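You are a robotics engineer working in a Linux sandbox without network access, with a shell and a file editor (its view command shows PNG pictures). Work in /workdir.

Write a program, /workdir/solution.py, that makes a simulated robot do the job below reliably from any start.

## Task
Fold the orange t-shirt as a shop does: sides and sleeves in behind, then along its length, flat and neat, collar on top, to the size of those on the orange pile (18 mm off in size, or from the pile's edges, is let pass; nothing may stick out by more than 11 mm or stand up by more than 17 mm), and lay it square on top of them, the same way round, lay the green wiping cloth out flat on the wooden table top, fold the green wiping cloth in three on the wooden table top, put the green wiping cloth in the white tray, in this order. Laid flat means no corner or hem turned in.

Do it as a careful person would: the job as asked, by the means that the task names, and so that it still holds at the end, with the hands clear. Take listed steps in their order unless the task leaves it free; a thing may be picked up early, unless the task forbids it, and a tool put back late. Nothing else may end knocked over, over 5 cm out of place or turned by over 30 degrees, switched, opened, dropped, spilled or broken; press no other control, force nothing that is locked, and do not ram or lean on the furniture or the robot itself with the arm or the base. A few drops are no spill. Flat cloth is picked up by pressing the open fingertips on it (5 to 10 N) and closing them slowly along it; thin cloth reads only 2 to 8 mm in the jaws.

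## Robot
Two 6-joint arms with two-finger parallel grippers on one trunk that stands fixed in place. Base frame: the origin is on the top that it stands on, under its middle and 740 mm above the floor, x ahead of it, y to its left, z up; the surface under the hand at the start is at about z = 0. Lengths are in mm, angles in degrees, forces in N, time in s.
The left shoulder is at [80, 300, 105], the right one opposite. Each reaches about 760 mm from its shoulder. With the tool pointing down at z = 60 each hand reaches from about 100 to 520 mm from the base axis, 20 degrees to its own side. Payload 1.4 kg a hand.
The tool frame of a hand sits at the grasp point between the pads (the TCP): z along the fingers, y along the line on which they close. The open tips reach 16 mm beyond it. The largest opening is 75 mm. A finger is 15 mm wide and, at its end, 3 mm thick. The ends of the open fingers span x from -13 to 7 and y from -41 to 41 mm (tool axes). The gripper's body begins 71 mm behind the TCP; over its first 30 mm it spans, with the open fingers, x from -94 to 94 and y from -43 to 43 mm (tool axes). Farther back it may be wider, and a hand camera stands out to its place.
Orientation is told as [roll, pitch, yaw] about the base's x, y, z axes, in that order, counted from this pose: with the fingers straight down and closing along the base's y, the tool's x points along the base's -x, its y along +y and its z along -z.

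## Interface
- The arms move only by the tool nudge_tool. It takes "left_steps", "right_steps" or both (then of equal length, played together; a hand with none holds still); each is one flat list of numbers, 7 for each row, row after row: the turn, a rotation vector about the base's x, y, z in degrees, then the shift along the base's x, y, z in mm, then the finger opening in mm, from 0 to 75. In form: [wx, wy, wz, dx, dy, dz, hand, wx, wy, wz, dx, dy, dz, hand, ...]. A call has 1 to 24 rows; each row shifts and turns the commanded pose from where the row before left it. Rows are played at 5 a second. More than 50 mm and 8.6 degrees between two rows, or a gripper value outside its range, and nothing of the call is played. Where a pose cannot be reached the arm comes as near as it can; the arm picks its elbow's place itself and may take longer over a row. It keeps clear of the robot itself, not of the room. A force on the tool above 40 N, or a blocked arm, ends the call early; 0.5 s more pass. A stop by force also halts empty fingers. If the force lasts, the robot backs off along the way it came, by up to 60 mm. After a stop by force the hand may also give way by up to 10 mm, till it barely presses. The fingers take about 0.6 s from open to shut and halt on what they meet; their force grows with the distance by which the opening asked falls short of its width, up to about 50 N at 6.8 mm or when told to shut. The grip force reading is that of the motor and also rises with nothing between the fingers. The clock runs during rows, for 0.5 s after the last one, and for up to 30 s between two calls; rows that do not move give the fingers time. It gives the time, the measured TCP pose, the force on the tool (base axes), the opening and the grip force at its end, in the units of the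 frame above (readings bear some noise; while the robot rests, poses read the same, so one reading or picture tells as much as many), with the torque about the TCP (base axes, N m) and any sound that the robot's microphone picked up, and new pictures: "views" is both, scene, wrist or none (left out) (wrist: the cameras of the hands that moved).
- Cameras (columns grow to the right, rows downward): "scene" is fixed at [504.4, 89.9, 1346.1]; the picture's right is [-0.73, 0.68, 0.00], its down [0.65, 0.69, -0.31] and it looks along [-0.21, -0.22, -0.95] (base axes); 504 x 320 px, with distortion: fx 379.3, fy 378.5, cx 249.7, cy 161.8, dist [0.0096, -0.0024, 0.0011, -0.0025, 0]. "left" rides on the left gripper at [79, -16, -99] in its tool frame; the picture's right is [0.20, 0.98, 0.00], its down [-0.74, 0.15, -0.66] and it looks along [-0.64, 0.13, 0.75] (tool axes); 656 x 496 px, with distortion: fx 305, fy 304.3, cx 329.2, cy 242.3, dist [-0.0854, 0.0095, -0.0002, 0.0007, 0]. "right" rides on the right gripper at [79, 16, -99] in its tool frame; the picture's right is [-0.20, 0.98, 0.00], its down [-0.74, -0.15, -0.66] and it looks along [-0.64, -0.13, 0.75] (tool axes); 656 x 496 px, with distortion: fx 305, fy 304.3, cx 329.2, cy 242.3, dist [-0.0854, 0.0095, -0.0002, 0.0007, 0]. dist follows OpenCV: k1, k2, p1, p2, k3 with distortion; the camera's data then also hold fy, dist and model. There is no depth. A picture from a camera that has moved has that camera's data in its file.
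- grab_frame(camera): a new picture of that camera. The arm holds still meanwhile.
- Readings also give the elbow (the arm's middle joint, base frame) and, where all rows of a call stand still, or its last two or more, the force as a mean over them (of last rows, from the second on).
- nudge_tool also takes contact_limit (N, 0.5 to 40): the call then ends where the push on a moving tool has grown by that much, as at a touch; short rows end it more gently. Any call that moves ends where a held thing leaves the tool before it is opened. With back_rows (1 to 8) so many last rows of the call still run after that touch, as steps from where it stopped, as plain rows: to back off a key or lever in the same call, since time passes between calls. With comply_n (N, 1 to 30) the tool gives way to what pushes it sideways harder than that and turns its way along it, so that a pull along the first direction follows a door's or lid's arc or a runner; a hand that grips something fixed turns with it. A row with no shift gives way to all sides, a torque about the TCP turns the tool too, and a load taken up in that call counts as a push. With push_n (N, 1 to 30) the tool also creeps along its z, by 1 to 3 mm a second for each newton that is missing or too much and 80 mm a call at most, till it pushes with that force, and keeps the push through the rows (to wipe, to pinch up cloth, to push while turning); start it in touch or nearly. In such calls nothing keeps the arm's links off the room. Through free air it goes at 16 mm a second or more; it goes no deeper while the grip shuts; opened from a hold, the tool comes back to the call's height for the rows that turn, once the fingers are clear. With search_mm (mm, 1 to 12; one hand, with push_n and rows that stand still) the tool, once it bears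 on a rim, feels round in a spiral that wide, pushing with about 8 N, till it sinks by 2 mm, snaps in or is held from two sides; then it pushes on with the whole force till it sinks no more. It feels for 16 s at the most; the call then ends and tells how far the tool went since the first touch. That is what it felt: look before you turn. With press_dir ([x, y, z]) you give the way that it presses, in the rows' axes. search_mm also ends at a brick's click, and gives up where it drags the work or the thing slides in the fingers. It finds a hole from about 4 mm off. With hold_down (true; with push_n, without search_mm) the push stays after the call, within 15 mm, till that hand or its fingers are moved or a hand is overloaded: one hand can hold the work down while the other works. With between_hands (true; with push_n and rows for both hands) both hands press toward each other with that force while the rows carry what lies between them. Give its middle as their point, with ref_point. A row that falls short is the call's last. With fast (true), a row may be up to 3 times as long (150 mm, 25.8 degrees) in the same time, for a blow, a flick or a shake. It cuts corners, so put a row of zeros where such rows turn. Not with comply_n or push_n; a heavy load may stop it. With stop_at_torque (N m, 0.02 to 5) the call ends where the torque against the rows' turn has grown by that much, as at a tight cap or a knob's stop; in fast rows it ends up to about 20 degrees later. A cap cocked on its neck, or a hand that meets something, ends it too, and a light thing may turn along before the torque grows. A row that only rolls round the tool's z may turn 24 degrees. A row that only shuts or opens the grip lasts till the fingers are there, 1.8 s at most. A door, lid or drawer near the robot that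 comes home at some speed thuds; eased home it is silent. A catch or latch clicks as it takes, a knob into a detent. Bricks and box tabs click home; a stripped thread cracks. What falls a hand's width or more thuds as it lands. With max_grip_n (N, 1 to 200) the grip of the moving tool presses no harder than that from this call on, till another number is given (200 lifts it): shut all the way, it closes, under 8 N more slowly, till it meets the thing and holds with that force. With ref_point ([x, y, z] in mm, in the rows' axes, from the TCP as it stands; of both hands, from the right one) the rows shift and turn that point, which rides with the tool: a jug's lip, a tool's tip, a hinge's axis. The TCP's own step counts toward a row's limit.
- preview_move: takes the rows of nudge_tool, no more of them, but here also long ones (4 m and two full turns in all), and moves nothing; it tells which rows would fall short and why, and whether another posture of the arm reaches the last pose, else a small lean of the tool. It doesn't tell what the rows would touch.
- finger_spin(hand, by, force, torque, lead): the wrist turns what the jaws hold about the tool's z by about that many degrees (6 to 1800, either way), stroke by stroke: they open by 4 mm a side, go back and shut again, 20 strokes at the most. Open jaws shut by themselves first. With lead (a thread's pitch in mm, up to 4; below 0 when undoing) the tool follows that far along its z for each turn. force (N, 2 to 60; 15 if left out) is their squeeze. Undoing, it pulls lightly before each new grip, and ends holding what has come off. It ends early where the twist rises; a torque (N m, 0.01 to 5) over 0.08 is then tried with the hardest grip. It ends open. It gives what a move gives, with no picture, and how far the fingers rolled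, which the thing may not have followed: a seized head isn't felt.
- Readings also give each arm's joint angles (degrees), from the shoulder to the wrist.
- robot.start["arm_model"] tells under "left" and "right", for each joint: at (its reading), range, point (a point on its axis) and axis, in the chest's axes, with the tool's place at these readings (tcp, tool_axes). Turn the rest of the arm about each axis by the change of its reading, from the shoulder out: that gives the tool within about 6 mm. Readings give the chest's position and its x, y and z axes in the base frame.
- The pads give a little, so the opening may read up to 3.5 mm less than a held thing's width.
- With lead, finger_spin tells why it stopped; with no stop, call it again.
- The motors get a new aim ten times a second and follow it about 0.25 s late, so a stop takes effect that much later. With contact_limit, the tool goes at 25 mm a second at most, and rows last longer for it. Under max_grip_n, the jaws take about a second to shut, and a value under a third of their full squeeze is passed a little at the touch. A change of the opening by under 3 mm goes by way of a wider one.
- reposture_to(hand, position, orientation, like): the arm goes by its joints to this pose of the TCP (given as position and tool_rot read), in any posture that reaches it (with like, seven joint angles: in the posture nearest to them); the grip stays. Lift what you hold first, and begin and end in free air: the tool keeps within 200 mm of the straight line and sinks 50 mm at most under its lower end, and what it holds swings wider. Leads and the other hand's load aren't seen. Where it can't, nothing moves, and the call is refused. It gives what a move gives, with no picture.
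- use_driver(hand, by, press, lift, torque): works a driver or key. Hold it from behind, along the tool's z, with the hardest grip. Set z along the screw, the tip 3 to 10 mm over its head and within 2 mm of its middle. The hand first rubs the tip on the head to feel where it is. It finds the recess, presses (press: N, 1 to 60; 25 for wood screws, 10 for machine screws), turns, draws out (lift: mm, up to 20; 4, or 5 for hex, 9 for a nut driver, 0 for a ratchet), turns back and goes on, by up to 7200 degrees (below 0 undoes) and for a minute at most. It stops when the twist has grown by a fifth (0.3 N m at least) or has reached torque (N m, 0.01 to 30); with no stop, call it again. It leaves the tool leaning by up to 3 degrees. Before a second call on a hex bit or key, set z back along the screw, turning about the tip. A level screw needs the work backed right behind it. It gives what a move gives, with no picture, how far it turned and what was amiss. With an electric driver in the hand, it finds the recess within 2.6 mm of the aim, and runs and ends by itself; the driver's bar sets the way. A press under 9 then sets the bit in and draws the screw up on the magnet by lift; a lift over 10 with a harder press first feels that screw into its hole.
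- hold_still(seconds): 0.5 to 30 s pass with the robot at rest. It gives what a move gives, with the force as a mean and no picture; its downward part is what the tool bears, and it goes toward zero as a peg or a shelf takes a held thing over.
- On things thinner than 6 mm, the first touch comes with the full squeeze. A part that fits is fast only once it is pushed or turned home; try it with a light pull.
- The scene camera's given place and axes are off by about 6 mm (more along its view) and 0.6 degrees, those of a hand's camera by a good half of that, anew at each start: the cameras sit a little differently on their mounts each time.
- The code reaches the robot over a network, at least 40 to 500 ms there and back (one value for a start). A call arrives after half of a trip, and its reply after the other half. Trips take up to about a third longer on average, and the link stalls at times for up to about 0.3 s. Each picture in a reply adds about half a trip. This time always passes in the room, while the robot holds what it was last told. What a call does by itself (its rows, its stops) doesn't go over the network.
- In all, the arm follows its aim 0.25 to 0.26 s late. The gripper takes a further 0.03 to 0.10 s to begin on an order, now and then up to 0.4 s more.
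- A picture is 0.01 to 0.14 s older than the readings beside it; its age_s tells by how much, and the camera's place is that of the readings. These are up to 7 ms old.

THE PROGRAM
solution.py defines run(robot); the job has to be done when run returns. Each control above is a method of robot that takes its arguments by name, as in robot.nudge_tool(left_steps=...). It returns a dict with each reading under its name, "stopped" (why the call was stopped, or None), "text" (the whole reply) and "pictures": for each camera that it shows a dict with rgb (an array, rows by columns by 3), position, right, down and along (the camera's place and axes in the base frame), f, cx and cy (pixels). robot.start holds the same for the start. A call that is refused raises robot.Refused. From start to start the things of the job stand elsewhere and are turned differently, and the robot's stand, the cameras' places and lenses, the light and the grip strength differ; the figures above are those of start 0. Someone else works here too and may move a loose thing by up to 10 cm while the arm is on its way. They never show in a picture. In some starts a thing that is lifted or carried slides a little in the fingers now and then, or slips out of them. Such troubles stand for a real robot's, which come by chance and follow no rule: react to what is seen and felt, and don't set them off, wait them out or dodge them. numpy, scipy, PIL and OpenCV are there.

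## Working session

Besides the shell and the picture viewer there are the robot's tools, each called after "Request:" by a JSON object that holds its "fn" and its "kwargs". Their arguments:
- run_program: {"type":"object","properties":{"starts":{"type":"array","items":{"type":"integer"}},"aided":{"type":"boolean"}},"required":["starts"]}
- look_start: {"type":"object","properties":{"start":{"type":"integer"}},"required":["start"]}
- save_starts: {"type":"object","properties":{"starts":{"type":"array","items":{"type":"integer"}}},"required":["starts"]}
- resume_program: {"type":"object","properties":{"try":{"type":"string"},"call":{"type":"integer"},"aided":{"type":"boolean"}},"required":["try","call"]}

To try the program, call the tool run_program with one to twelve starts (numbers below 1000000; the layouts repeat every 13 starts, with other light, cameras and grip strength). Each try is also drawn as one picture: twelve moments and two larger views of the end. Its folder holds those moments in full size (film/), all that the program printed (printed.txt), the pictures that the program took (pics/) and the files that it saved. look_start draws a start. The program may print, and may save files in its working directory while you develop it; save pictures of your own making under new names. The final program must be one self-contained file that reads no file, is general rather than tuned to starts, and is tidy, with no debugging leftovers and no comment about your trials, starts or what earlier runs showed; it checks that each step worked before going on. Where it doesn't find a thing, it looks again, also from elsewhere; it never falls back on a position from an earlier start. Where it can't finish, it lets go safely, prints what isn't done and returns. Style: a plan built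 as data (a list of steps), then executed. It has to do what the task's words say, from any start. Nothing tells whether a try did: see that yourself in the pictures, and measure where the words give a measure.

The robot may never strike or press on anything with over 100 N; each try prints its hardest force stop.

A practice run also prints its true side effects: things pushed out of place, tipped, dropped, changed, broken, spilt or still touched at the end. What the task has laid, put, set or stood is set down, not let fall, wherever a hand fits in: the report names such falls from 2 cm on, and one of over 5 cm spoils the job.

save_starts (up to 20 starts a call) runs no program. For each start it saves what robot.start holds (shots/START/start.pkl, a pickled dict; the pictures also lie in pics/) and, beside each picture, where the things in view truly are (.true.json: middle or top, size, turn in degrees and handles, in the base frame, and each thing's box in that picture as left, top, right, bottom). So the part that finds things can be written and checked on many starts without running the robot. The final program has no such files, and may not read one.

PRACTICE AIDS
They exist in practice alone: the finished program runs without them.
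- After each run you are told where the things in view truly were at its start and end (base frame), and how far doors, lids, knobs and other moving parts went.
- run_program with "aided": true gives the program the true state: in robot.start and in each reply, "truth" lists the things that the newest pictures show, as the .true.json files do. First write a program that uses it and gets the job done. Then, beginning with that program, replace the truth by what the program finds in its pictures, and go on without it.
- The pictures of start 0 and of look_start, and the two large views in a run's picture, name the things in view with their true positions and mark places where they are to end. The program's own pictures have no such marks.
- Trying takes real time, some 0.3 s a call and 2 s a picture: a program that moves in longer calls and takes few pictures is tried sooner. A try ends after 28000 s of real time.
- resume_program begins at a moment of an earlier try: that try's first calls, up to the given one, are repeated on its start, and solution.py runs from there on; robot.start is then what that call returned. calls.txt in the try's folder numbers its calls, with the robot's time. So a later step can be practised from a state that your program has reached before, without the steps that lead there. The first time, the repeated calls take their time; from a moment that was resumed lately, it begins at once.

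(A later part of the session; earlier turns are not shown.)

```bash
cd /workdir; cat src/f_shirt.py; cat src/h_plan.py; cat src/e18.py
```

```text
# --------------------------------------------------------------- the shirt

PILE_OUTLINE = ((122, 88), (100, 96), (50, 103), (-10, 107), (-75, 108), (-102, 98), (-120, 84))
PILE_TOP, PACKET_THICKNESS = 41.0, 24.0
STRIP_Z, PACKET_Z = 7.0, 10.0
HALF_WIDTH = 97.0
CUFF = Touch(outside=12, thickness=3, scoop=10)
SHOULDER = Touch(outside=10, thickness=6, scoop=15, force=5)
PACKET = Touch(outside=12, thickness=14, scoop=28, lead=2, least=4.2)


class Job:
    """What is known so far about the things on the table."""

    def __init__(self):
        self.pile = Block("orange", PILE_OUTLINE, 6.0, 33.0)
        self.shirt_at = self.axis = self.green_at = self.tray = None
        self.stacked, self.smoothings, self.lays = False, 0, []

    @property
    def mat(self):
        """Where the green cloth is laid out: slanting to the left as far as the pile leaves room for the left hand."""
        heading = np.interp(self.pile.pose[1], (90, 160), (3, 12))
        return Frame([285, -278] + 165 * along(heading), heading)


def find_shirt(rig, job, level):
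    """The shirt's patch on the table map; the pile is found along with it."""
    pile = job.pile

    def shirt_in(picture):
        eye = picture.position
        above = eye[:2] + (TABLE.points().reshape(-1, 2) - eye[:2]) * (eye[2] - pile.level) / (eye[2] - level)
        clear = pile.pose is None or pile.distance(above, eye, pile.pose).reshape(TABLE.shape) > 5
        found = picture.patches("orange", level, 100000 if job.shirt_at is None else 30000, clear)
        near = [patch for patch in found if job.shirt_at is None or np.linalg.norm(patch.centre - job.shirt_at) < 200]
        return near[0] if near else None

    def pile_in(picture):
        inside = picture.mapped(picture.score["orange"] > 0, pile.level) & (shirt.field > 12)
        before = pile.pose
        if pile.search(inside, picture.mapped(picture.wood, pile.level) & ~inside, np.arange(-42, 43, 3)) < 0.25:
            pile.pose = before
            return None
        align(pile, [Sighting(picture, "orange")])
        return pile

    shirt = seek(rig, shirt_in, "the shirt")
    job.shirt_at = shirt.centre
    rig.obstacles[seek(rig, pile_in, "the pile")] = PILE_TOP
    return shirt


def find_axis(rig, job, sign):
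    """The shirt, and its axis: from its symmetry while it is spread, later from its folded left edge if that has moved."""
    shirt = find_shirt(rig, job, CLOTH_Z)
    axis, misfit = shirt_frame(shirt) if sign > 0 else (job.axis, 0)
    if sign < 0:
        top = axis.local(shirt.outline)[:, 0].min()
        offset, slope = fit_line([(u, side_of(shirt, axis, top + u, 1) - HALF_WIDTH - 4) for u in np.linspace(70, 440, 12)])
        if max(abs(top), abs(offset), abs(offset + 480 * slope)) > 22:
            axis = Frame(axis.place(top, offset), axis.heading + math.degrees(slope))
    if job.axis is None or misfit < 3.5 and (sign < 0 or cuff_of(shirt, axis, sign)):
        job.axis = axis
    return shirt, job.axis


def side_is_in(rig, job, sign):
    shirt, axis = find_axis(rig, job, sign)
    log("side", sign, axis.origin, round(axis.heading, 1), profile(shirt, axis))  #dev
    return (axis.local(shirt.outline)[:, 1] * sign).max() < HALF_WIDTH + 26


def fold_edge(rig, line, sign):
    """Offset and slope of a side fold's edge from its line, outward; None if the arm hides too much of it."""
    picture = rig.look("scene")
    local = line.local(picture.on_level(picture.edge_pixels("orange")[0], STRIP_Z)) * [1, sign]
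    local = local[(local[:, 0] > 60) & (local[:, 0] < 470) & (np.abs(local[:, 1] - 8) < 38)]
    if len(local) < 18 or np.ptp(local[:, 0]) < 160:
        return None
    offset, slope = fit_line(local)
    return offset + 2, slope


def fold_side(rig, job, sign, drop):
    """Takes a sleeve by its cuff, or else what sticks out most, and lays it over in a low arc, which draws the side along."""
    (shirt, axis), side, short = find_axis(rig, job, sign), "right", 18.0
    cuff, normal = cuff_of(shirt, axis, sign), axis.heading + 90 * sign
    edge = np.mean(cuff, axis=0) if cuff else shirt.outermost(normal)
    if cuff:
        normal = heading_of(cuff[1] - cuff[0]) + 90 * sign
    grip = Grip(edge, normal, 28, wrap(normal + 90, 180), CUFF)
    pinch(rig, shirt, {side: grip})

    line = Frame(axis.place(0, sign * HALF_WIDTH), axis.heading)
    u, v = line.local(grip.jaws)
    start, z = grip.pose.tip[:2], grip.pose.tip[2]
    end, inward = rig.offsets.to_arm(side, line.place(u, -sign * max(sign * v - short, 20))), -sign * line.axes[1]
    heading = wrap(2 * line.heading - grip.heading)

    def pose(xy, height, share=1.0):
        tool = tool_axes(grip.heading + wrap(heading - grip.heading) * share, 0, sign * 25 * min(1, 1.5 * share))
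        return rig.tilted(side, xy, z + height, tool, 0)

    carry(rig, {side: [pose(start + (end - start) * ease(t), 10 + (drop - 3) * t + 0.38 * abs(v) * math.sin(math.pi * t), ease(t))
                       for t in np.linspace(0.1, 1, 10)]})
    for gain in (0.8, 1.0):
        edge = fold_edge(rig, line, sign)
        log("fold edge", edge)  #dev
        if edge is None:
            end = end + inward * short * (gain < 1)
            break
        offset, slope = edge
        end = end + inward * np.clip(2 * gain * (offset + slope * u), -4, 45) - line.axes[0] * np.clip(1.6 * slope * abs(v), -20, 20)
        carry(rig, {side: [pose(end, drop + 7 * (gain < 1))]}, speed=80)
    rig.move({side: [pose(end, drop)]}, speed=80)
    let_go(rig, {side: heading - 90 * sign}, 20, 55)


def find_strip(rig, job):
    """The shirt with both sides in, its length and its width. The job's axis then runs from its collar to its hem."""
    strip = find_shirt(rig, job, STRIP_Z)
    frame, length, width = box_frame(strip, job.axis.heading)
    check(length > 420 and width < 2 * HALF_WIDTH + 45, "the shirt does not lie in a strip")
    job.axis = Frame(frame.place(-length / 2, 0), frame.heading)
    return strip, length, width


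def strip_reach(rig, axis, length, width):
    """How near a strip's shoulder lies to the right arm, and how far its hem from the left one."""
    return (np.linalg.norm(axis.place(42, -width / 2 + 10) - rig.arms["right"].base[:2]),
            np.linalg.norm(axis.place(length - 45, width / 2 - 10) - rig.arms["left"].base[:2]))


def strip_in_reach(rig, job):
    strip, length, width = find_strip(rig, job)
    near, far = strip_reach(rig, job.axis, length, width)
    log("strip", job.axis.origin, round(job.axis.heading, 1), round(length), round(width), "near", round(near), "far", round(far), profile(strip, job.axis))  #dev
    return near > 187 and far < 690


def swing_strip(rig, job):
    """Slides the hem end of the strip to the left, as far as the pile lets it, till both hands reach both of its ends."""
    _, length, width = find_strip(rig, job)
    pivot, pile = job.axis.place(0.15 * length, 0), job.pile
    for heading in np.arange(0, 24.0):
        goal = Frame(pivot - 0.15 * length * along(heading), heading)
        while strip_reach(rig, goal, length, width)[0] < 208:
            goal = Frame(goal.place(3, 0), heading)
        edge = np.array([goal.place(u, width / 2) for u in np.linspace(0, length, 12)])
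        if pile.distance(edge, at_height(pile.pose, 1000), pile.pose).min() < 45 or strip_reach(rig, goal, length, width)[1] < 645:
            break
    start, end = (frame.place(0.75 * length, width / 2 - 25) for frame in (job.axis, goal))
    heading, way = rig.arms["right"].outward((start + end) / 2), end - start + 11 * unit(end - start)
    slide(rig, "right", [(start + way * t, heading + (goal.heading - job.axis.heading) * t) for t in np.linspace(0, 1, 6)], 120)
    job.shirt_at = goal.place(length / 2, 0)


def hem_ahead(rig, side, frame, u, v):
    """How far beyond u a hand's camera sees the hem, by that hand's own readings; 0 if it does not see it."""
    sighting = sight(rig, side, "orange")
    local = (frame.local(sighting.cast(STRIP_Z)[0] - sighting.shift) - [u, v]) * [1, HANDED[side]]
    near = local[(local[:, 0] > -38) & (local[:, 0] < 110) & (local[:, 1] > -80) & (local[:, 1] < 8), 0]
    return float(np.median(near)) if len(near) >= 25 else 0.0


def fold_length(rig, job, crease=14, spin=75.0, bite=20, beyond=2.0, back=30, wider=4.0, release=(30, 30)):
    """Both hands take the shoulders and lay them on the hem."""
    strip, length, _ = find_strip(rig, job)
    frame = job.axis
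    grips = {side: CornerGrip(strip, frame, 0, side, back, bite, SHOULDER._replace(lead=2.0 * (side == "left"))) for side in SIDES}
    for grip in grips.values():
        grip.view, grip.within = np.zeros(2), 260.0
    pinch(rig, strip, grips)
    local = {side: frame.local(grip.jaws) for side, grip in grips.items()}
    middle = (side_of(strip, frame, length - 40, 1) - side_of(strip, frame, length - 40, -1)) / 2
    log("jaws", local, middle)  #dev
    hems = {side: rig.offsets.to_arm(side, frame.place(length, middle / 2 + local[side][1] + sign * wider)) for side, sign in HANDED.items()}

    def pose(side, t, lower=0.0):
        start, end = grips[side].pose.tip, hems[side] + (beyond - local[side][0]) * frame.axes[0]
        z = start[2] + 10 + 16 * t + 80 * max(math.sin(math.pi * t), 0) ** 0.7 - lower
        lean = 30 * min(1, 4 * t) * (1 if side == "right" else min(1, 2.5 * (1 - t) * (not lower)))
        tool = held_tool(side, frame.heading, HANDED[side] * spin * min(1, 2 * t), lean)
        return rig.tilted(side, start[:2] + (end - start[:2]) * ease(t), z, tool, 0)

    carry(rig, {side: [pose(side, t) for t in np.linspace(0, 0.74, 11)[1:]] + [pose(side, 0.83, 22)] * 2 for side in SIDES}, speed=190)
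    for limit in (24, 18):
        gaps = {side: hem_ahead(rig, side, frame, *frame.local(hems[side])) for side in SIDES}
        log("hem", gaps)  #dev
        for side, gap in gaps.items():
            hems[side] += np.clip(0.9 * gap, -limit, limit) * frame.axes[0]
        if max(map(abs, gaps.values())) < limit:
            break
        carry(rig, {side: [pose(side, 0.83, 22)] * 2 for side in SIDES}, speed=120)
    carry(rig, {side: [pose(side, 0.95, 4), pose(side, 1)] for side in SIDES}, speed=120)
    settle(rig, {side: pose(side, 1) for side in SIDES}, frame.heading)
    let_go(rig, {"left": frame.heading, "right": frame.heading - 45}, *release)
    [wrist(rig, s, "landed") for s in SIDES]  #dev
    job.shirt_at = frame.place(0.75 * length, 0)
    if crease:
        press_fold(rig, job, crease)


def find_packet(rig, job):
    """The shirt folded in half, its middle with the heading from fold to collar, its length and its width."""
    packet = find_shirt(rig, job, PACKET_Z).hull()
    frame, length, width = box_frame(packet, job.axis.heading)
    log("packet", frame.origin, round(frame.heading, 1), round(length), round(width), round(packet.area / length / width, 2))  #dev
    check(abs(length - job.pile.length) < 45 and abs(width - job.pile.width) < 40, "the shirt is not folded to the pile's size")
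    return packet, frame, length, width


def press_fold(rig, job, force):
    """Creases the corners of the packet's fold, where it bulges most."""
    _, frame, length, _ = find_packet(rig, job)
    spots = [rig.offsets.to_arm("right", frame.place(u - length / 2, v)) for u, v in ((42, -76), (18, -74), (18, 74), (42, 76))]
    pat(rig, "right", [rig.tilted("right", xy, 6 + rig.contact("right", xy), tool_axes(frame.heading), 20) for xy in spots], force)


def is_halved(rig, job):
    return bool(find_packet(rig, job))


def is_turned(rig, job):
    return abs(wrap(find_packet(rig, job)[1].heading - 190)) < 28


def turn_round(rig, job, inside=28, final=384.0):
    """Presses on the packet's fold and tows it through a half circle, so that its collar end comes to face the robot."""
    (_, frame, length, _), radius = find_packet(rig, job), 170.0
    first = 180 + wrap(frame.heading - 90) + 90
    axle, goal = frame.place(inside + radius - length / 2, 0), np.array([378.0, min(-205.0, job.pile.pose[1] - 340)])
    course = heading_of(goal - axle) % 360
    if first > 240 or np.linalg.norm(goal - axle) < 60:
        course = first
    stations = [(axle, a) for a in np.linspace(first, course, 3)]
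    stations += [(axle + (goal - axle) * t, course) for t in np.linspace(0.2, 1, 5)]
    stations += [(goal, a) for a in np.linspace(course, final, 14)[1:]]
    try:
        slide(rig, "right", [(centre + radius * along(a), a - 268) for centre, a in stations], 200)
    finally:
        hand = rig.read("right")
        job.axis = Frame(hand.tip[:2], heading_of(hand.tool[:, 1]) - 10)
        job.shirt_at = job.axis.place(90, 0)


def stack(rig, job, skews=(20, -45), back=40, depth=28, drag=26, drop=14, tension=6, release=(30, 25), pats=0, touch=PACKET):
    """Both hands lift the packet by its shoulders and hem, and draw it out on the pile."""
    packet, frame, length, width = find_packet(rig, job)
    frame = Frame(frame.origin, frame.heading + 180)
    berth = Berth(job.pile, PILE_TOP, PILE_TOP + PACKET_THICKNESS / 2, (-16, -5))
    berth.survey(rig, -81, {"left": 100, "right": -75})
    grips = {side: CornerGrip(packet, frame, -length / 2, side, back, depth / math.cos(math.radians(skew)), touch, skew)
             for side, skew in zip(SIDES, skews)}
    pinch(rig, packet, grips, False)
    tools = {side: turn(UP, -frame.heading) @ grip.pose.tool for side, grip in grips.items()}
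    hand_over(rig, grips, frame, length, berth, drag, drop, tools, tension)
    let_go(rig, {side: grip.normal - frame.heading + job.pile.frame.heading for side, grip in grips.items()}, *release)
    job.stacked, rig.obstacles[job.pile] = True, PILE_TOP + 40
    rig.park({"right": -40})
    snap(rig, "stacked")  #dev
    if pats:
        rig.obstacles[job.pile] = PILE_TOP + 20
        for spots in ([(108, 78), (108, -70)], [(-68, -74), (-68, 84)]):
            pat(rig, "left", [berth.pose(rig, "left", u, v, 8, tool_axes(0)).shifted(0, 20) for u, v in spots], pats)
            snap(rig, "patted")  #dev
        rig.obstacles[job.pile] = PILE_TOP + 40
    inspect_pile(rig, job)  #dev


def is_stacked(rig, job):
    """Whether the shirt was laid on the pile, and nothing orange lies beside that."""
    if not job.stacked:
        return False
    pile = Block("orange", PILE_OUTLINE, 6.0, PILE_TOP + 0.7 * PACKET_THICKNESS)

    def spread(picture):
        found = [patch for patch in picture.patches("orange", pile.level, 3000) if np.linalg.norm(patch.centre - job.pile.pose[:2]) < 600]
        return max((pile.distance(patch.outline, picture.position, job.pile.pose).max() for patch in found), default=None)

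    beyond = seek(rig, spread, "the pile")
    log("beyond the pile", round(beyond))  #dev
    return beyond < 40


# ---------------------------------------------------------------- the plan

class Step(NamedTuple):
    """What is to be reached, how, how to see that it is, and, if the next step can undo it, how to see that it still is."""

    aim: str
    act: Callable
    done: Callable
    tries: int = 3
    kept: Callable = None


PLAN = [
    Step("fold the shirt's left side in", partial(fold_side, sign=1, drop=15), partial(side_is_in, sign=1)),
    Step("fold the shirt's right side in", partial(fold_side, sign=-1, drop=22), partial(side_is_in, sign=-1)),
    Step("bring the shirt within reach of both hands", swing_strip, strip_in_reach, 4, strip_in_reach),
    Step("fold the shirt along its length", fold_length, is_halved),
    Step("turn the shirt the same way round as the pile", turn_round, is_turned),
    Step("lay the shirt on the pile", stack, is_stacked),
    Step("lay the green cloth out flat", lay_flat, lies_flat, 20, lies_spread),
    Step("fold the green cloth's near third in", partial(fold_over, way=1, share=1 / 3), partial(lies_folded, share=2 / 3), 5, partial(lies_folded, share=2 / 3)),
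    Step("bring the green cloth's far end within reach", draw_near, partial(folded_in_reach, share=2 / 3), 6, partial(folded_in_reach, share=2 / 3)),
    Step("fold the green cloth's far third in", partial(fold_over, way=-1, share=1 / 2), partial(lies_folded, share=1 / 3), 5, partial(lies_folded, share=1 / 3)),
    Step("bring the green cloth within reach of both hands", draw_near, partial(folded_in_reach, share=1 / 3), 6, partial(folded_in_reach, share=1 / 3)),
    Step("put the green cloth in the tray", into_tray, is_in_tray, 5),
]


def holds(test, rig, job):
    try:
        return test(rig, job)
    except Setback as trouble:
        log("not done:", trouble)  #dev
        return False


def execute(plan, rig, job):
    """Works through the steps, going back to one that has come undone. Gives those that are not done."""
    index, tries = 0, [0] * len(plan)
    while index < len(plan):
        step = plan[index]
        if holds(step.done, rig, job):
            index += 1
        elif index and plan[index - 1].kept and not holds(plan[index - 1].kept, rig, job):
            index -= 1
        elif tries[index] == step.tries:
            break
        else:
            tries[index] += 1
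            log("STEP", step.aim, "call", rig.robot.n, "t", rig.reply["clock"])  #dev
            try:
                step.act(rig, job)
            except (Setback, rig.robot.Refused) as trouble:
                print(f"Setback in the step '{step.aim}': {trouble}")
                log("SETBACK", trouble)  #dev
                put_down(rig)
    return plan[index:]


def run(robot):
    rig = Rig(robot)
    left_over = execute(PLAN, rig, Job())
    put_down(rig)
    rig.park()
    print("Not done: " + "; ".join(step.aim for step in left_over) if left_over else "All steps are done.")


def run(robot):
    rig=begin(robot); n=which(robot); job=Job(); BUDGET[0]=2750
    k=[0,2,14,16,17,18,32,33,21,22,23,24].index(n) if n in [0,2,14,16,17,18,32,33,21,22,23,24] else n
    V=dict(pats=(8,12)[k%2]); C=dict(crease=(12,20)[k//2%2])
    plan=vary(vary(PLAN,'stack',**V),'fold_length',**C); log('VARIANT',V,C)
    left=execute(plan[:6],rig,job); log('LEFT',[s.aim for s in left],'wall',round(time.time()-rig.robot.t0)); put_down(rig)
    if left and not job.stacked: return
    greens(rig,job,PLAN[6:],[dict(fade=k%2),dict(fade=1-k%2)])
```

```bash
cd /workdir; cat src/g_green.py; cat src/dev.py
```

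```text
# --------------------------------------------------------- the green cloth

CLOTH_LONG, CLOTH_SHORT = 378.0, 247.0
CLOTH_AREA = CLOTH_LONG * CLOTH_SHORT
TRAY_OUTLINE = ((90, 155), (-90, 155))
TRAY_RIM = 25.0
THIN = Touch(outside=10, thickness=2, scoop=8, force=7, lead=1.5, least=1.4)
THIRDS = Touch(outside=12, thickness=4.5, scoop=14, force=6, lead=2.5, least=2.0)
G.update(margin=30.0, drop=12.0, opening=24.0, slide=25.0, roll=35.0, pitch=38.0, speed=260.0, thirds=THIRDS, tray_drag=0)
G.update(radius=26, side=8, allow=3, arc=0.85, fold_drop=14, out=(180, 0), home=(90, 12), fold_open=24, fold_slide=30, fade=0)


class Tip:
    """A convex point of an outline, and the heading in which it points."""

    def __init__(self, patch, xy, normal=None):
        behind = patch.points[np.linalg.norm(patch.points - xy, axis=1) < 55].mean(axis=0)
        self.xy, self.normal = xy, heading_of(xy - behind) if normal is None else normal


def tips_of(patch):
    """The tips of an outline with their angles."""
    ring = ndimage.gaussian_filter1d(patch.outline, 1.2, axis=0, mode="wrap")
    back, ahead = np.roll(ring, 10, axis=0) - ring, np.roll(ring, -10, axis=0) - ring
    cosines = (back * ahead).sum(axis=1) / np.linalg.norm(back, axis=1) / np.linalg.norm(ahead, axis=1)
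    angles = np.where(patch.distance(ring + (back + ahead) / 2) < 0, np.degrees(np.arccos(np.clip(cosines, -1, 1))), 180)
    sharpest = (angles < 145) & (angles == ndimage.minimum_filter1d(angles, 25, mode="wrap"))
    return [(Tip(patch, xy), angle) for xy, angle in zip(ring[sharpest], angles[sharpest])]


def hem_across(picture, cloth, start, heading):
    """How clearly a thin dark line runs over the cloth, from near `start` and about along `heading`."""
    shade, best = np.log(cv2.GaussianBlur(picture.rgb[..., 1].astype(np.float32), (0, 0), 0.6) + 6), 0.0
    local = np.stack(np.meshgrid(np.arange(18, 110, 2.0), np.arange(-20, 21, 1.5)), axis=-1)
    for swing in range(-20, 21, 2):
        xy = (start + local @ Frame(start, heading + swing).axes).reshape(-1, 2)
        pixels = picture.project(np.column_stack([xy, np.full(len(xy), CLOTH_Z)]))
        strips = ndimage.uniform_filter1d(ndimage.map_coordinates(shade, pixels.T[::-1], order=1).reshape(local.shape[:2]), 7, axis=1)
        inside = cloth.distance(xy).reshape(strips.shape) < -5
        dips = (np.minimum(strips[:-8], strips[8:]) - strips[4:-4]) * (inside[:-8] & inside[8:])
        best = max(best, np.percentile(dips, 40, axis=1).max())
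    return best


def green_in(picture):
    found = picture.patches("green", CLOTH_Z, 4000)
    return found[0] if found else None


def find_green(rig, job):
    """Looks at the green cloth with the right arm swung away from it."""
    def parking():
        return PARKED_AHEAD if job.green_at is None or job.green_at[1] < -470 else PARKED

    for _ in range(2):
        used = parking()
        cloth = seek(rig, green_in, "the green cloth", used)
        job.green_at = cloth.centre
        if parking() is used:
            break
    return cloth


def tip_grips(rig, side, cloth, tip, layers=1, line=None, least_lean=0):
    """The pinches on a tip that the arm can make, as (cost, grip, the arm's skeleton), cheapest first.

    `line` is the heading from the right hand to the left one; pinches that close across it are preferred.
    """
    arm, found = rig.arms[side], []
    radial, touch = arm.outward(tip.xy), THIN._replace(thickness=THIN.thickness + 1.5 * (layers - 1))
    if side == "left" and np.linalg.norm(tip.xy - rig.arms["right"].base[:2]) < 150:
        return found
    for heading in radial + np.arange(-110.0, 111, 10):
        skew = wrap(heading + 90 - tip.normal, 180)
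        grip = TipGrip(cloth, tip.xy, tip.normal, tip.normal + skew, heading, touch, G["margin"])
        if grip.edge is None:
            break
        grip.least_lean = least_lean
        jaws = rig.offsets.to_arm(side, grip.jaws)
        if np.linalg.norm(jaws - arm.base[:2]) < 140 + 50 * max(math.cos(math.radians(heading - radial)), 0):
            continue
        (lean, _), room = pinching_tilt(rig, side, grip)
        if room > 5:
            cost = 0.6 * abs(skew) if line is None else 0.3 * abs(skew) + 0.6 * min(abs(wrap(heading - line - 180)), 110)
            cost += 0.7 * lean + 0.6 * max(abs(skew) - 50, 0) + 0.05 * abs(heading - radial)
            found.append((cost, grip, rig.skeleton(side, Pose(at_height(jaws, 20), tool_axes(heading, lean)))))
    return sorted(found, key=lambda choice: choice[0])


def pair_grips(choices):
    """The cheapest of both hands' choices that keep the arms apart; None if there are none."""
    for left, right in sorted(((a, b) for a in choices["left"] for b in choices["right"]), key=lambda pair: pair[0][0] + pair[1][0]):
        if spatial.distance.cdist(left[2], right[2]).min() > 121:
            return {"left": left[1], "right": right[1]}
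    return None


def end_corners(cloth, heading, way=1):
    """Each hand's corner at the near end or, with way -1, at the far one."""
    normals = {side: heading + sign * (90 + 45 * way) for side, sign in HANDED.items()}
    return {side: Tip(cloth, cloth.outermost(normal), normal) for side, normal in normals.items()}


def bluntness(cloth, heading):
    """How much cloth lies just behind its outermost point toward a heading; a whole corner gives 1."""
    reach = cloth.points @ along(heading)
    return np.count_nonzero(reach > reach.max() - 25) * cloth.grid.cell ** 2 / 920


def edge_grips(rig, cloth, tips):
    """A pinch on each hand's tip; None if the arms cannot make them."""
    line = heading_of(tips["left"].xy - tips["right"].xy)
    return pair_grips({side: tip_grips(rig, side, cloth, tip, 1 + (bluntness(cloth, tip.normal) > 1.6), line) for side, tip in tips.items()})


class Pair:
    """Both hands, holding the ends of an edge that they turn square to `heading`, if one is given.

    They lean forward, and inward by the angle `inward` from that. The hands in `across` turn till they stand at the angle given
    there to that heading, or half a turn from it; the others keep their angle to the edge.
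    """

    def __init__(self, rig, grips, inward, across, heading=None):
        self.starts = {side: rig.aim[side] for side in SIDES}
        left, right = (self.starts[side].tip[:2] for side in SIDES)
        self.rig, self.inward, self.heading = rig, inward, heading_of(left - right) - 90 if heading is None else heading
        self.centre, self.width = (left + right) / 2, np.linalg.norm(left - right)
        self.slant, self.turns = wrap(heading_of(left - right) - 90 - self.heading), {}
        for side, grip in grips.items():
            radial, relative = rig.arms[side].outward(self.starts[side].tip), wrap(grip.heading - self.heading - self.slant)
            first, angle = radial + wrap(grip.heading - radial), across.get(side, relative)
            spins = [wrap(angle + half - relative) - self.slant for half in (0, 180)[:1 + (side in across)]]
            self.turns[side] = first, min(spins, key=lambda spin: abs(spin + self.slant) + 2 * max(abs(first + spin + 25 * (side == "left")) - 96, 0))
        log("lay", "slant", round(self.slant), "width", round(self.width), {s: np.round(t) for s, t in self.turns.items()})  #dev

    def poses(self, centre, z, width, pitch, share=1.0):
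        """The hands' poses when they have made that share of their turn."""
        frame, goals = Frame(centre, self.heading + self.slant * (1 - share)), {}
        for side, sign in HANDED.items():
            xy, arm, (heading, spin) = frame.place(0, sign * width / 2), self.rig.arms[side], self.turns[side]
            heading = np.clip(heading + spin * share, arm.outward(xy) - 102, arm.outward(xy) + 102)
            room = max(np.linalg.norm(xy - arm.base[:2]) - 130, 0) / 3.5
            toward = frame.heading - self.inward * sign
            if self.inward < 30 and side == "left":
                room = max(xy[0] - 190, 35) / 2.5
            elif self.inward < 30:
                toward = min(toward, arm.outward(xy) + 28)
            goal = Pose(at_height(xy, z), pitched(tool_axes(heading), toward, min(pitch, room)), 0)
            goals[side] = self.rig.tilted(side, xy, z, self.starts[side].toward(goal, min(1.8 * share, 1)).tool, 0)
        return goals

    def follow(self, rows, speed):
        carry(self.rig, {side: [row[side] for row in rows] for side in SIDES}, speed=speed)


def lay_by_two(rig, mat, grips, way, across):
    """Lifts the cloth between both hands, draws it taut and lays it along the mat: away from the robot or, with way -1, toward it.

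    A wide hold is laid at a slant, which keeps the left arm off its near corners.
    Gives the width of the hold.
    """
    pair = Pair(rig, grips, 20 if way > 0 else 35, dict.fromkeys(across, -90), mat.heading)
    width, pitch = np.clip(pair.width - 12, min(pair.width + 6, 175), 385), G["pitch"] if way > 0 else G["roll"]
    log("way", way, "across", list(across))  #dev

    def course(width):
        """How far the cloth hangs down from hands that far apart; where they hang it up, and where they begin and end to lay it."""
        wide = np.clip((width - 250) / 40, 0, 1)
        depth = CLOTH_LONG + (CLOTH_SHORT - CLOTH_LONG) * wide - 22
        far = Frame(mat.place(depth - 158 + 25 * wide, 110 + 25 * wide), mat.heading + 13 * wide)
        stations = (45 - depth, -depth - 65 + 25 * wide, 0) if way > 0 else (45 - depth, 33, -depth - 22)
        return depth, *(rig.offsets.to_arm("right", far.place(u, -width / 2)) for u in stations)

    depth, aloft, _, _ = course(width)
    pair.follow([pair.poses(pair.centre + (aloft - pair.centre) * ease(t), 25 + depth * min(1, 1.4 * t) ** 0.8, width, pitch * t, ease(t))
                 for t in np.linspace(0, 1, 9)[1:]], 320)
    for _ in range(12):
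        width += 16
        pair.follow([pair.poses(course(width)[1], depth + 25, width, pitch)], 150)
        reached = np.linalg.norm(rig.read("left").tip - rig.read("right").tip)
        log("taut", round(width), round(reached))  #dev
        if width - reached > 19 or reached > 370:
            break
    width = min(width, reached + 8)
    depth, aloft, first, last = course(width)
    pair.heading = heading_of(way * (last - first))
    pair.follow([pair.poses(aloft, depth + 25, width - 8, pitch)] * 2 + [pair.poses(first, depth + 25, width, pitch)] * 2, 320)
    heights = np.interp(np.linspace(0, 1, 11), (0, 0.3, 1), (depth + 20, depth - 45, G["drop"] + rig.contact("left", last)))
    pair.follow([pair.poses(first + (last - first) * t, z, width, pitch * (1 - G["fade"] * (way > 0) * t * t)) for t, z in zip(np.linspace(0, 1, 11), heights)], G["speed"])
    snap(rig, "laid") if SEE else None; [wrist(rig, s, "glaid") for s in SIDES if SEE and way < 0]  #dev
    grips["left"].heading = sum(pair.turns["left"])
    return width


def free_corner(picture, cloth, held, other):
    """The corner to take next, of a cloth that was laid from a wide hold at these two points.

    Laid from a diagonal, it lies doubled and shows two tips. Only the upper one opens it; its hem runs on over the lower layer.
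    """
    line, spread = Frame(held, heading_of(other - held)), cloth.area / CLOTH_AREA
    check(spread > 0.3, "the green cloth is twisted")
    if spread > (0.61 if np.linalg.norm(other - held) > 350 else 0.54):
        return Tip(cloth, cloth.outermost(line.heading - 135), line.heading - 135)
    bays = [bay for bay in cloth.bays() if bay[0] > 12 and line.local(bay[2])[:, 1].max() < -70]
    if not bays:
        xy = cloth.outermost(line.heading - 90)
        check(line.local(xy)[1] < -90, "the green cloth shows no free corner")
        return Tip(cloth, xy)
    _, notch, tips = max(bays, key=lambda bay: bay[0])
    log("hems", [(line.local(xy).round().tolist(), round(1000 * hem_across(picture, cloth, notch, heading_of(notch - xy)))) for xy in tips])  #dev
    return Tip(cloth, max(tips, key=lambda xy: hem_across(picture, cloth, notch, heading_of(notch - xy)) - 2e-5 * line.local(xy)[0]))


def next_corner(rig, mat):
    """The right hand lets go of a wide hold and takes a free corner next to that in the left hand, leaning as far as it must."""
    held, other = (rig.read(side).tip[:2] + rig.offsets.at(side, rig.read(side).tip)[0] for side in SIDES)
    let_go(rig, {"right": mat.heading - 50}, G["opening"], G["slide"])
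    rig.park({"right": PARKED["right"]})
    carry(rig, {"left": [rig.tilted("left", rig.aim["left"].tip[:2], rig.aim["left"].tip[2], tool_axes(-35), 0)]})
    picture = rig.look("scene")
    cloth = green_in(picture)
    check(cloth is not None, "the green cloth is not in sight")
    log("next", held, round(cloth.area / CLOTH_AREA, 2), other)  #dev
    tip = free_corner(picture, cloth, held, other)
    for lean in (0, 15, 24, 33):
        grips = pair_grips({"left": [(0, None, rig.skeleton("left", rig.aim["left"]))],
                            "right": tip_grips(rig, "right", cloth, tip, 1, heading_of(held - tip.xy), lean)})
        if grips:
            log("took", tip.xy.round().tolist(), lean)  #dev
            pinch(rig, cloth, {"right": grips["right"]}, False)
            return grips["right"]
    raise Setback("the green cloth's free corner is out of reach")


def lay_out(rig, mat, grips, way, across):
    """Lays the cloth from both grips, and again from the next corner as long as the hold is a wide one."""
    for again in (True, True, True, False):
        if lay_by_two(rig, mat, grips, way, across) < 275 or not again:
            break
        grips["right"], way, across = next_corner(rig, mat), 1, ["right"]
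    let_go(rig, {side: mat.heading + sign * (50 if way > 0 else 150) for side, sign in HANDED.items()}, G["opening"], G["slide"])


def trail(rig, grip):
    """The right hand hangs the cloth from its grip and trails it over the table. Gives the cloth, its tail end and their length."""
    length = math.hypot(CLOTH_LONG, CLOTH_SHORT)
    first, last = np.array([325.0, 20.0]), np.array([285.0, -560.0])
    carry(rig, {"right": [rig.pose("right", grip.pose.tip[:2], 120, grip.heading, 0)]}, speed=300)
    stop = rig.travel({"right": rig.pose("right", (grip.pose.tip[:2] + [420, -220]) / 2, length - 60, None, 0)})
    stop = stop or rig.travel({"right": rig.pose("right", first, length, None, 0)})
    check(stop is None, stop)
    carry(rig, {"right": [rig.pose("right", first + (last - first) * t, 16 + (length - 16) * (1 - t) ** 1.1, None, 0)
                          for t in np.linspace(0, 1, 9)[1:]]}, speed=320)
    grip.heading = rig.arms["right"].outward(last)
    grip.normal = grip.heading - 90
    kite = green_in(rig.look("scene"))
    check(kite is not None, "the trailed cloth is not in sight")
    head = rig.read("right").tip[:2] + rig.offsets.at("right", last)[0]
    end = kite.outline[np.argmax(np.linalg.norm(kite.outline - head, axis=1))]
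    log("tail", end, round(np.linalg.norm(end - head)))  #dev
    return kite, Tip(kite, end), np.linalg.norm(end - head)
< truncated lines 264-297 >
...      side = "left" if length > enough and tip_grips(rig, "left", kite, tail, 2) else "right"
        options = tip_grips(rig, side, kite, tail, 2)
        check(options, "the green cloth's tail is out of reach")
        if side == "right":
            let_go(rig, {"right": -90})
            grip = options[0][1]
        pinch(rig, kite, {side: options[0][1]}, False)
        if side == "left":
            return lay_out(rig, job.mat, {"left": options[0][1], "right": grip}, 1, [])
    raise Setback("the left hand cannot reach the green cloth's tail")


def lay_flat(rig, job):
    """Hangs the cloth from its near corners and draws it out on the mat; one that does not open that way is opened up anew.

    Laid away from the robot, its near corners come out whole; laid toward the robot from these, all of them do.
    """
    cloth = find_green(rig, job)
    if cloth.centre[1] > -20:
        take_middle(rig, "left", cloth, job.tray)
        return put_down(rig)
    spread, corners = cloth.area / CLOTH_AREA, end_corners(cloth, job.mat.heading)
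    span, blunt = np.linalg.norm(corners["left"].xy - corners["right"].xy), max(bluntness(cloth, tip.normal) for tip in corners.values())
    grips = spread > min(0.42 + 0.12 * len(job.lays), 0.8) and span > 120 and len(job.lays) < 9 and edge_grips(rig, cloth, corners)
    log("green", cloth.centre, round(spread, 2), [t.xy.round().tolist() for t in corners.values()], round(span), round(blunt, 2), job.lays, bool(grips))  #dev
    job.green_at = job.mat.origin
    if not grips:
        job.lays = []
        return open_up(rig, job, cloth)
    whole = abs(span - CLOTH_SHORT + 9) < 18 and blunt < 1.44
    usable = spread > 0.85 and abs(span - CLOTH_SHORT + 9) < 36 and job.lays[-2:] == [1, 1]
    way = -1 if spread > 0.75 and (whole or usable) and job.lays[-1:] != [-1] else 1
    job.lays, job.smoothings = job.lays + [way], job.smoothings + (way < 0)
    pinch(rig, cloth, grips, False)
    lay_out(rig, job.mat, grips, way, SIDES)


def lies_as_oblong(rig, job, share, slack):
    """The cloth's frame if it lies along the mat with whole corners, its full width and a share of its length; else None."""
    cloth = find_green(rig, job)
    frame, length, width = box_frame(cloth, job.mat.heading)
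    gap = cloth.distance([frame.place(u * length / 2, v * width / 2) for u in (-1, 1) for v in (-1, 1)]).max()
    blunt = max(bluntness(cloth, frame.heading + corner) for corner in (45, 135, 225, 315))
    flaws = (abs(length * CLOTH_SHORT / width - CLOTH_LONG * share) + 3, abs(width - CLOTH_SHORT), gap - 8, 25 * (blunt - 1),
             250 * (1 - cloth.area / length / width))
    log("oblong", round(share, 2), slack, job.mat.local(frame.origin), round(frame.heading), round(length), round(width), np.array(flaws))  #dev
    return frame if max(flaws) < slack else None


def lies_spread(rig, job, slack=26):
    """Whether the cloth lies open on the mat, where both hands can fold it."""
    frame = lies_as_oblong(rig, job, 1, slack)
    return (frame is not None and abs(frame.heading - job.mat.heading) < 8 + slack
            and np.all(np.abs(job.mat.local(frame.origin) - [-15, 15]) < np.array([26, 42]) + slack))


def lies_flat(rig, job):
    return lies_spread(rig, job, np.interp(job.smoothings, (1, 5), (12, 20)))


def lies_folded(rig, job, share):
    return lies_as_oblong(rig, job, share, 30) is not None


def folded_in_reach(rig, job, share):
    """Whether the left hand reaches the folded cloth's far end, and the right hand its near end."""
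    frame = lies_as_oblong(rig, job, share, 30)
    if frame is None:
        return False
    left, right = (np.linalg.norm(frame.place(sign * (share * CLOTH_LONG / 2 - 35), 100 * sign) - rig.arms[side].base[:2]) for side, sign in HANDED.items())
    log("reach", round(left), round(right))  #dev
    return left < 605 and right > 188


def fold_over(rig, job, way, share):
    """Both hands turn a share of the cloth's length over: its near end away from the robot or, with way -1, its far end toward it."""
    cloth = find_green(rig, job)
    frame, length, _ = box_frame(cloth, job.mat.heading)
    grips = edge_grips(rig, cloth, end_corners(cloth, frame.heading, way))
    check(grips, "the green cloth's corners are out of reach")
    pinch(rig, cloth, grips, False)
    inward, pitch = G["out"] if way > 0 else G["home"]
    landing = rig.offsets.to_arm("left", frame.place(way * ((2 * share - 0.5) * length - 36), 105))
    angle = min((-90, -60, -45, -30), key=lambda angle: round(rig.tilted("left", landing, 20, tool_axes(frame.heading + angle)).tip[2]))
    pair = Pair(rig, grips, inward, {"left": angle, "right": -90})
    radii = {side: (share - 0.5) * length - way * frame.local(grip.jaws)[0] - G["allow"] for side, grip in grips.items()}
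    radius, ahead = np.mean(list(radii.values())), way * frame.axes[0]
    log("radii", {s: round(r) for s, r in radii.items()})  #dev

    def poses(t):
        centre = pair.centre + 2 * radius * ease(t) * ahead
        z = rig.contact("left", centre) + 8 + (G["fold_drop"] - 8) * t + G["arc"] * radius * math.sin(math.pi * t)
        return {side: pose.shifted(at_height(2 * (radii[side] - radius) * ease(t) * ahead, 0))
                for side, pose in pair.poses(centre, z, pair.width + 8 * min(3 * t, 1), pitch * t, ease(t)).items()}

    pair.follow([poses(t) for t in np.linspace(0, 1, 11)[1:]], 150)
    settle(rig, poses(1), frame.heading)
    [wrist(rig, s, "flaid") for s in SIDES]  #dev
    let_go(rig, {side: heading_of(ahead) + 25 * way * sign for side, sign in HANDED.items()}, G["fold_open"], G["fold_slide"])
    [wrist(rig, s, "ffreed") for s in SIDES]  #dev


def draw_near(rig, job):
    """Presses on the folded cloth and tows it to the near end of the mat."""
    frame, length, _ = box_frame(find_green(rig, job), job.mat.heading)
    way = job.mat.place(-224, 42) - frame.place(-length / 2, 0)
    start = frame.place(np.sign(way @ frame.axes[0]) * (length / 2 - 28), 0)
    slide(rig, "right", [(start + way * t, frame.heading) for t in np.linspace(0, 1, 7)], 150)


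def find_tray(rig):
    """The tray, and the pictures in which it was seen; the left arm may hide a part of it in each."""
    tray, xy, pictures = Block("white", TRAY_OUTLINE, 0.0, TRAY_RIM), TABLE.points(), []
    within = (xy[..., 0] > 90) & (xy[..., 1] < 440) & (np.linalg.norm(xy - rig.arms["left"].base[:2], axis=2) < 600)

    def tray_in(picture):
        pictures.append(picture)
        white = np.any([seen.mapped((seen.score["white"] > 0) & (seen.bright > 80), 20) for seen in pictures], axis=0)
        filled = picture.mapped(picture.score["green"] > 0, 20) & (xy[..., 1] > 90)
        wood = np.any([seen.mapped(seen.wood, 20) for seen in pictures], axis=0) & ~white
        if len(pictures) < 2 or tray.search((white + 0.5 * (filled & ~white)) * within, wood, np.arange(-44, 45, 4)) < 0.35:
            return None
        align(tray, [Sighting(seen, "white") for seen in pictures])
        return tray

    return seek(rig, tray_in, "the tray", PARKED_RIGHT), pictures


def into_tray(rig, job):
    """Both hands lift the folded cloth by its near corners and draw it out in the tray."""
    job.tray, cloth = find_tray(rig)[0], find_green(rig, job)
    frame, length, _ = box_frame(cloth, job.mat.heading)
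    berth = Berth(job.tray, 4.0, TRAY_RIM + 4, (-6, -10))
    berth.survey(rig, 60, {"right": -117})
    grips = {side: CornerGrip(cloth, frame, -length / 2, side, 40, 28, G["thirds"]) for side in SIDES}
    pinch(rig, cloth, grips, False)
    hand_over(rig, grips, frame, length, berth, G["tray_drag"], 14, {"left": tool_axes(0, -20), "right": tool_axes(0)})
    let_go(rig, {side: job.tray.frame.heading + 90 * sign for side, sign in HANDED.items()}, 22, 8)
    inspect_tray(rig, job)  #dev


def is_in_tray(rig, job):
    """Whether the green cloth lies wholly inside the tray's rim, about as large as when it was folded."""
    if job.tray is None:
        return False
    tray, pictures = find_tray(rig)
    seen = [cloth for cloth in map(green_in, pictures) if cloth is not None]
    check(seen, "the green cloth is not in sight")
    beyond = max((np.abs(tray.frame.local(cloth.outline)) - [tray.length / 2, tray.width / 2]).max() for cloth in seen)
    log("beyond the tray", round(beyond), tray.pose, [round(3 * cloth.area / CLOTH_AREA, 2) for cloth in seen])  #dev
    return beyond < 8 and max(cloth.area for cloth in seen) < 0.45 * CLOTH_AREA


# ---- development helpers
import pickle, time, os
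from PIL import Image
class Spy:
    def __init__(self, robot):
        self._r=robot; self.start=robot.start; self.Refused=robot.Refused; self.log=[]; self.rig=None; self.t0=time.time(); self.n=0
    def __getattr__(self,name):
        f=getattr(self._r,name)
        def g(**kw):
            if PHASE[0]=='green' and time.time()-self.t0>BUDGET[0]: raise TimeUp()
            t=time.time(); r=f(**kw); self.n+=1
            e={k:v for k,v in r.items() if k not in ('pictures',)}
            e['name']=name; e['kw']=kw; e['wall']=time.time()-t; e['n']=self.n
            e['pictures']={c:{k:v for k,v in p.items() if k!='rgb'} for c,p in r.get('pictures',{}).items()}
            if self.rig: e['aim']={s:(p.tip.copy(),p.tool.copy(),p.opening) for s,p in self.rig.aim.items()}
            self.log.append(e); pickle.dump(self.log,open('log.pkl','wb'))
            return r
        return g
LOG=open('log.txt','a')
def log(*a): print(*a,file=LOG,flush=True)
def begin(robot):
    np.set_printoptions(precision=1,suppress=True,linewidth=200)
    spy=Spy(robot); rig=Rig(spy); spy.rig=rig
    if robot.start['clock']>0:
        for s in SIDES:
            if robot.start[s+'_gripper_force']>10: rig.aim[s].opening=0.0
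    return rig
def show(rig,tag,sides=SIDES):
    out=f"{rig.robot.n:3d} {tag:8s} t={rig.reply['clock']:.1f}"
    for s in sides:
        m=rig.read(s); a=rig.aim[s]
        out+=f" |{s[0]} {m.tip} err{m.tip-a.tip} rot{turn_between(a.tool,m.tool)} F{np.array(rig.reply[s+'_force'])} w{rig.reply[s+'_grip_width']}"
    log(out,rig.reply['stopped'] or '',*[l for l in rig.reply['text'].splitlines() if 'out of reach' in l])
def truth(rig,name='orange t-shirt'):
    for t in rig.reply.get('truth',[]):
        if t['name']==name: return t
TOP=Grid((-50,760),(450,-760)[::-1],1.5)
def snap(rig,tag,cam='scene',z=2):
    return rig.look(cam)
def save_top(rig,c,tag,z=2):
    Image.fromarray(TOP.draw(c,c.rgb,z,cv2.INTER_CUBIC)).save(f'top_{rig.robot.n:03d}_{tag}.png')

def which(robot):
    import glob
    p=robot.start['pictures']['scene']['position']
    return int(min(CAMS,key=lambda k:np.linalg.norm(np.array(CAMS[k])-p)))
CAMS={0: [504.4, 89.9, 1346.1], 1: [657.8, 113.0, 1298.2], 2: [538.9, 39.7, 1346.7], 3: [221.1, 33.4, 1367.3], 4: [371.0, 203.2, 1333.9], 5: [231.8, 300.6, 1301.3], 6: [-83.5, 68.6, 1317.0], 7: [182.2, 162.7, 1345.7], 8: [295.8, 113.9, 1351.2], 9: [238.7, -38.4, 1376.9], 10: [242.8, -23.6, 1384.8], 11: [586.4, 89.8, 1326.5], 12: [473.3, -31.8, 1370.1], 13: [461.3, 89.8, 1353.7], 14: [414.0, 115.2, 1352.2], 15: [185.5, 184.8, 1338.6], 16: [258.2, -22.1, 1375.0], 17: [376.7, 205.4, 1329.9], 18: [323.6, 127.8, 1357.2], 19: [261.7, 149.4, 1353.6], 20: [201.1, 102.3, 1362.0], 21: [164.5, 70.5, 1359.2], 22: [216.5, 106.3, 1353.1], 23: [347.6, 185.0, 1341.0], 24: [416.5, 158.6, 1342.9], 25: [482.9, 178.9, 1326.6], 26: [125.7, 239.5, 1317.8], 27: [359.0, 260.8, 1313.8], 28: [257.8, 142.1, 1353.8], 29: [18.8, 227.9, 1297.1], 30: [507.2, 139.2, 1332.9], 31: [293.5, 139.6,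 1355.1], 32: [393.2, 206.7, 1331.2], 33: [217.7, 83.1, 1367.0], 34: [246.1, 135.0, 1347.4], 35: [255.8, 132.2, 1347.1], 36: [252.5, 170.5, 1347.2], 37: [257.2, -9.7, 1384.2], 38: [331.2, 185.3, 1342.0], 39: [373.1, 159.1, 1347.9]}

def wrist(rig,side,tag):
    c=rig.look(side); Image.fromarray(c.rgb).save(f'w_{rig.robot.n:03d}_{tag}.png'); return c
def report(rig,c):
    save_top(rig,c,'s',3)
    for name in (['orange t-shirt'] if PHASE[0]=='shirt' else ['green wiping cloth']):
        T=truth(rig,name)
        if T: log('TRUTH',rig.robot.n,rig.reply['clock'],{k:v for k,v in T.items() if k in('centre','top_z','own_corners','neck','lies_open')})
PHASE=['shirt']; SEE=False; BUDGET=[1e9]
class TimeUp(Exception): pass
def inspect_pile(rig,job):
    F=job.pile.frame; [wrist(rig,s,'freed') for s in SIDES]
    rig.park({'right':-40})
    rig.travel({'left':rig.pose('left',F.place(-60,0),230,None,75,lean=30)}); c=wrist(rig,'left','piletop')
    rig.travel({'left':rig.pose('left',F.place(-170,60),100,None,75,lean=30)})
    rig.travel({'left':Pose(at_height(F.place(-130,30),120),tool_axes(-10,55),75)}); wrist(rig,'left','pilenear')
    rig.travel({'right':rig.pose('right',F.place(-40,-200),120,60,75)})
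    rig.travel({'right':rig.tilted('right',F.place(-20,-170),30,tool_axes(70,30),75)}); wrist(rig,'right','pileside')
    rig.travel({'right':rig.pose('right',F.place(-60,-250),120,40,75)})
def inspect_tray(rig,job):
    rig.park({'right':-40}); rig.travel({'left':rig.pose('left',job.tray.frame.place(30,0),170,-10,75,lean=20)}); wrist(rig,'left','tray')
def profile(P,F,us=(40,100,170,250,330,410,465)):
    return [[int(round(side_of(P,F,u,sg))) for u in us] for sg in (1,-1)]
def clearance(p): return (p.tcp+HULL@p.tool.T)[:,2].min()
def dump(rig):
    s='right'; A=rig.pose(s,(420,-250),3,0,60)
    rig.travel({s:A.shifted(30*UP)}); rig.move({s:[rig.pressing(s,A,6),rig.pressing(s,A.shifted(.1*UP,0),6)]},grip_speed=80)
    rig.travel({s:rig.pose(s,(560,-250),380,None,0)}); rig.travel({s:rig.pose(s,(800,-290),230,None,0)}); rig.move({s:[rig.aim[s].shifted(UP,60)]},grip_speed=200)
    rig.travel({s:rig.pose(s,(500,-300),200,None,60)})
def untray(rig,job):
    s='left'; A=rig.pose(s,rig.offsets.to_arm(s,job.tray.frame.place(20,-40)),8,0,60)
    rig.travel({s:A.shifted(60*UP)}); rig.move({s:[rig.pressing(s,A,6),rig.pressing(s,A.shifted(.1*UP,0),6)]},grip_speed=80)
    rig.travel({s:rig.pose(s,A.tip[:2]+[40,0],330,None,0)}); rig.travel({s:rig.pose(s,(330,-200),300,None,0)}); rig.move({s:[rig.pose(s,(330,-200),40,None,0)]})
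    let_go(rig,{s:90}); job.tray=None; job.green_at=job.mat.origin
def vary(plan,name,**kw):
    return [s._replace(act=partial(s.act,**kw)) if getattr(s.act,'func',s.act).__name__==name else s for s in plan]
def seeing(act):
    def f(*a,**k):
        global SEE
        SEE=True
        try: return act(*a,**k)
        finally: SEE=False
    f.__name__=getattr(act,'func',act).__name__; return f
def greens(rig,job,plan,variants=({},)):
    PHASE[0]='green'; base=dict(G)
    try:
        for k in range(20):
            G.update(base); G.update(variants[k%len(variants)]); log('ROUND',k,variants[k%len(variants)])
            left=execute(plan,rig,job); log('LEFT',[s.aim for s in left],'wall',round(time.time()-rig.robot.t0)); put_down(rig)
            if os.path.exists('/tmp/mock/log.txt') and os.getcwd()=='/tmp/mock': break
            job.lays=[]; job.smoothings=0
    except TimeUp: log('TIMEUP')
```

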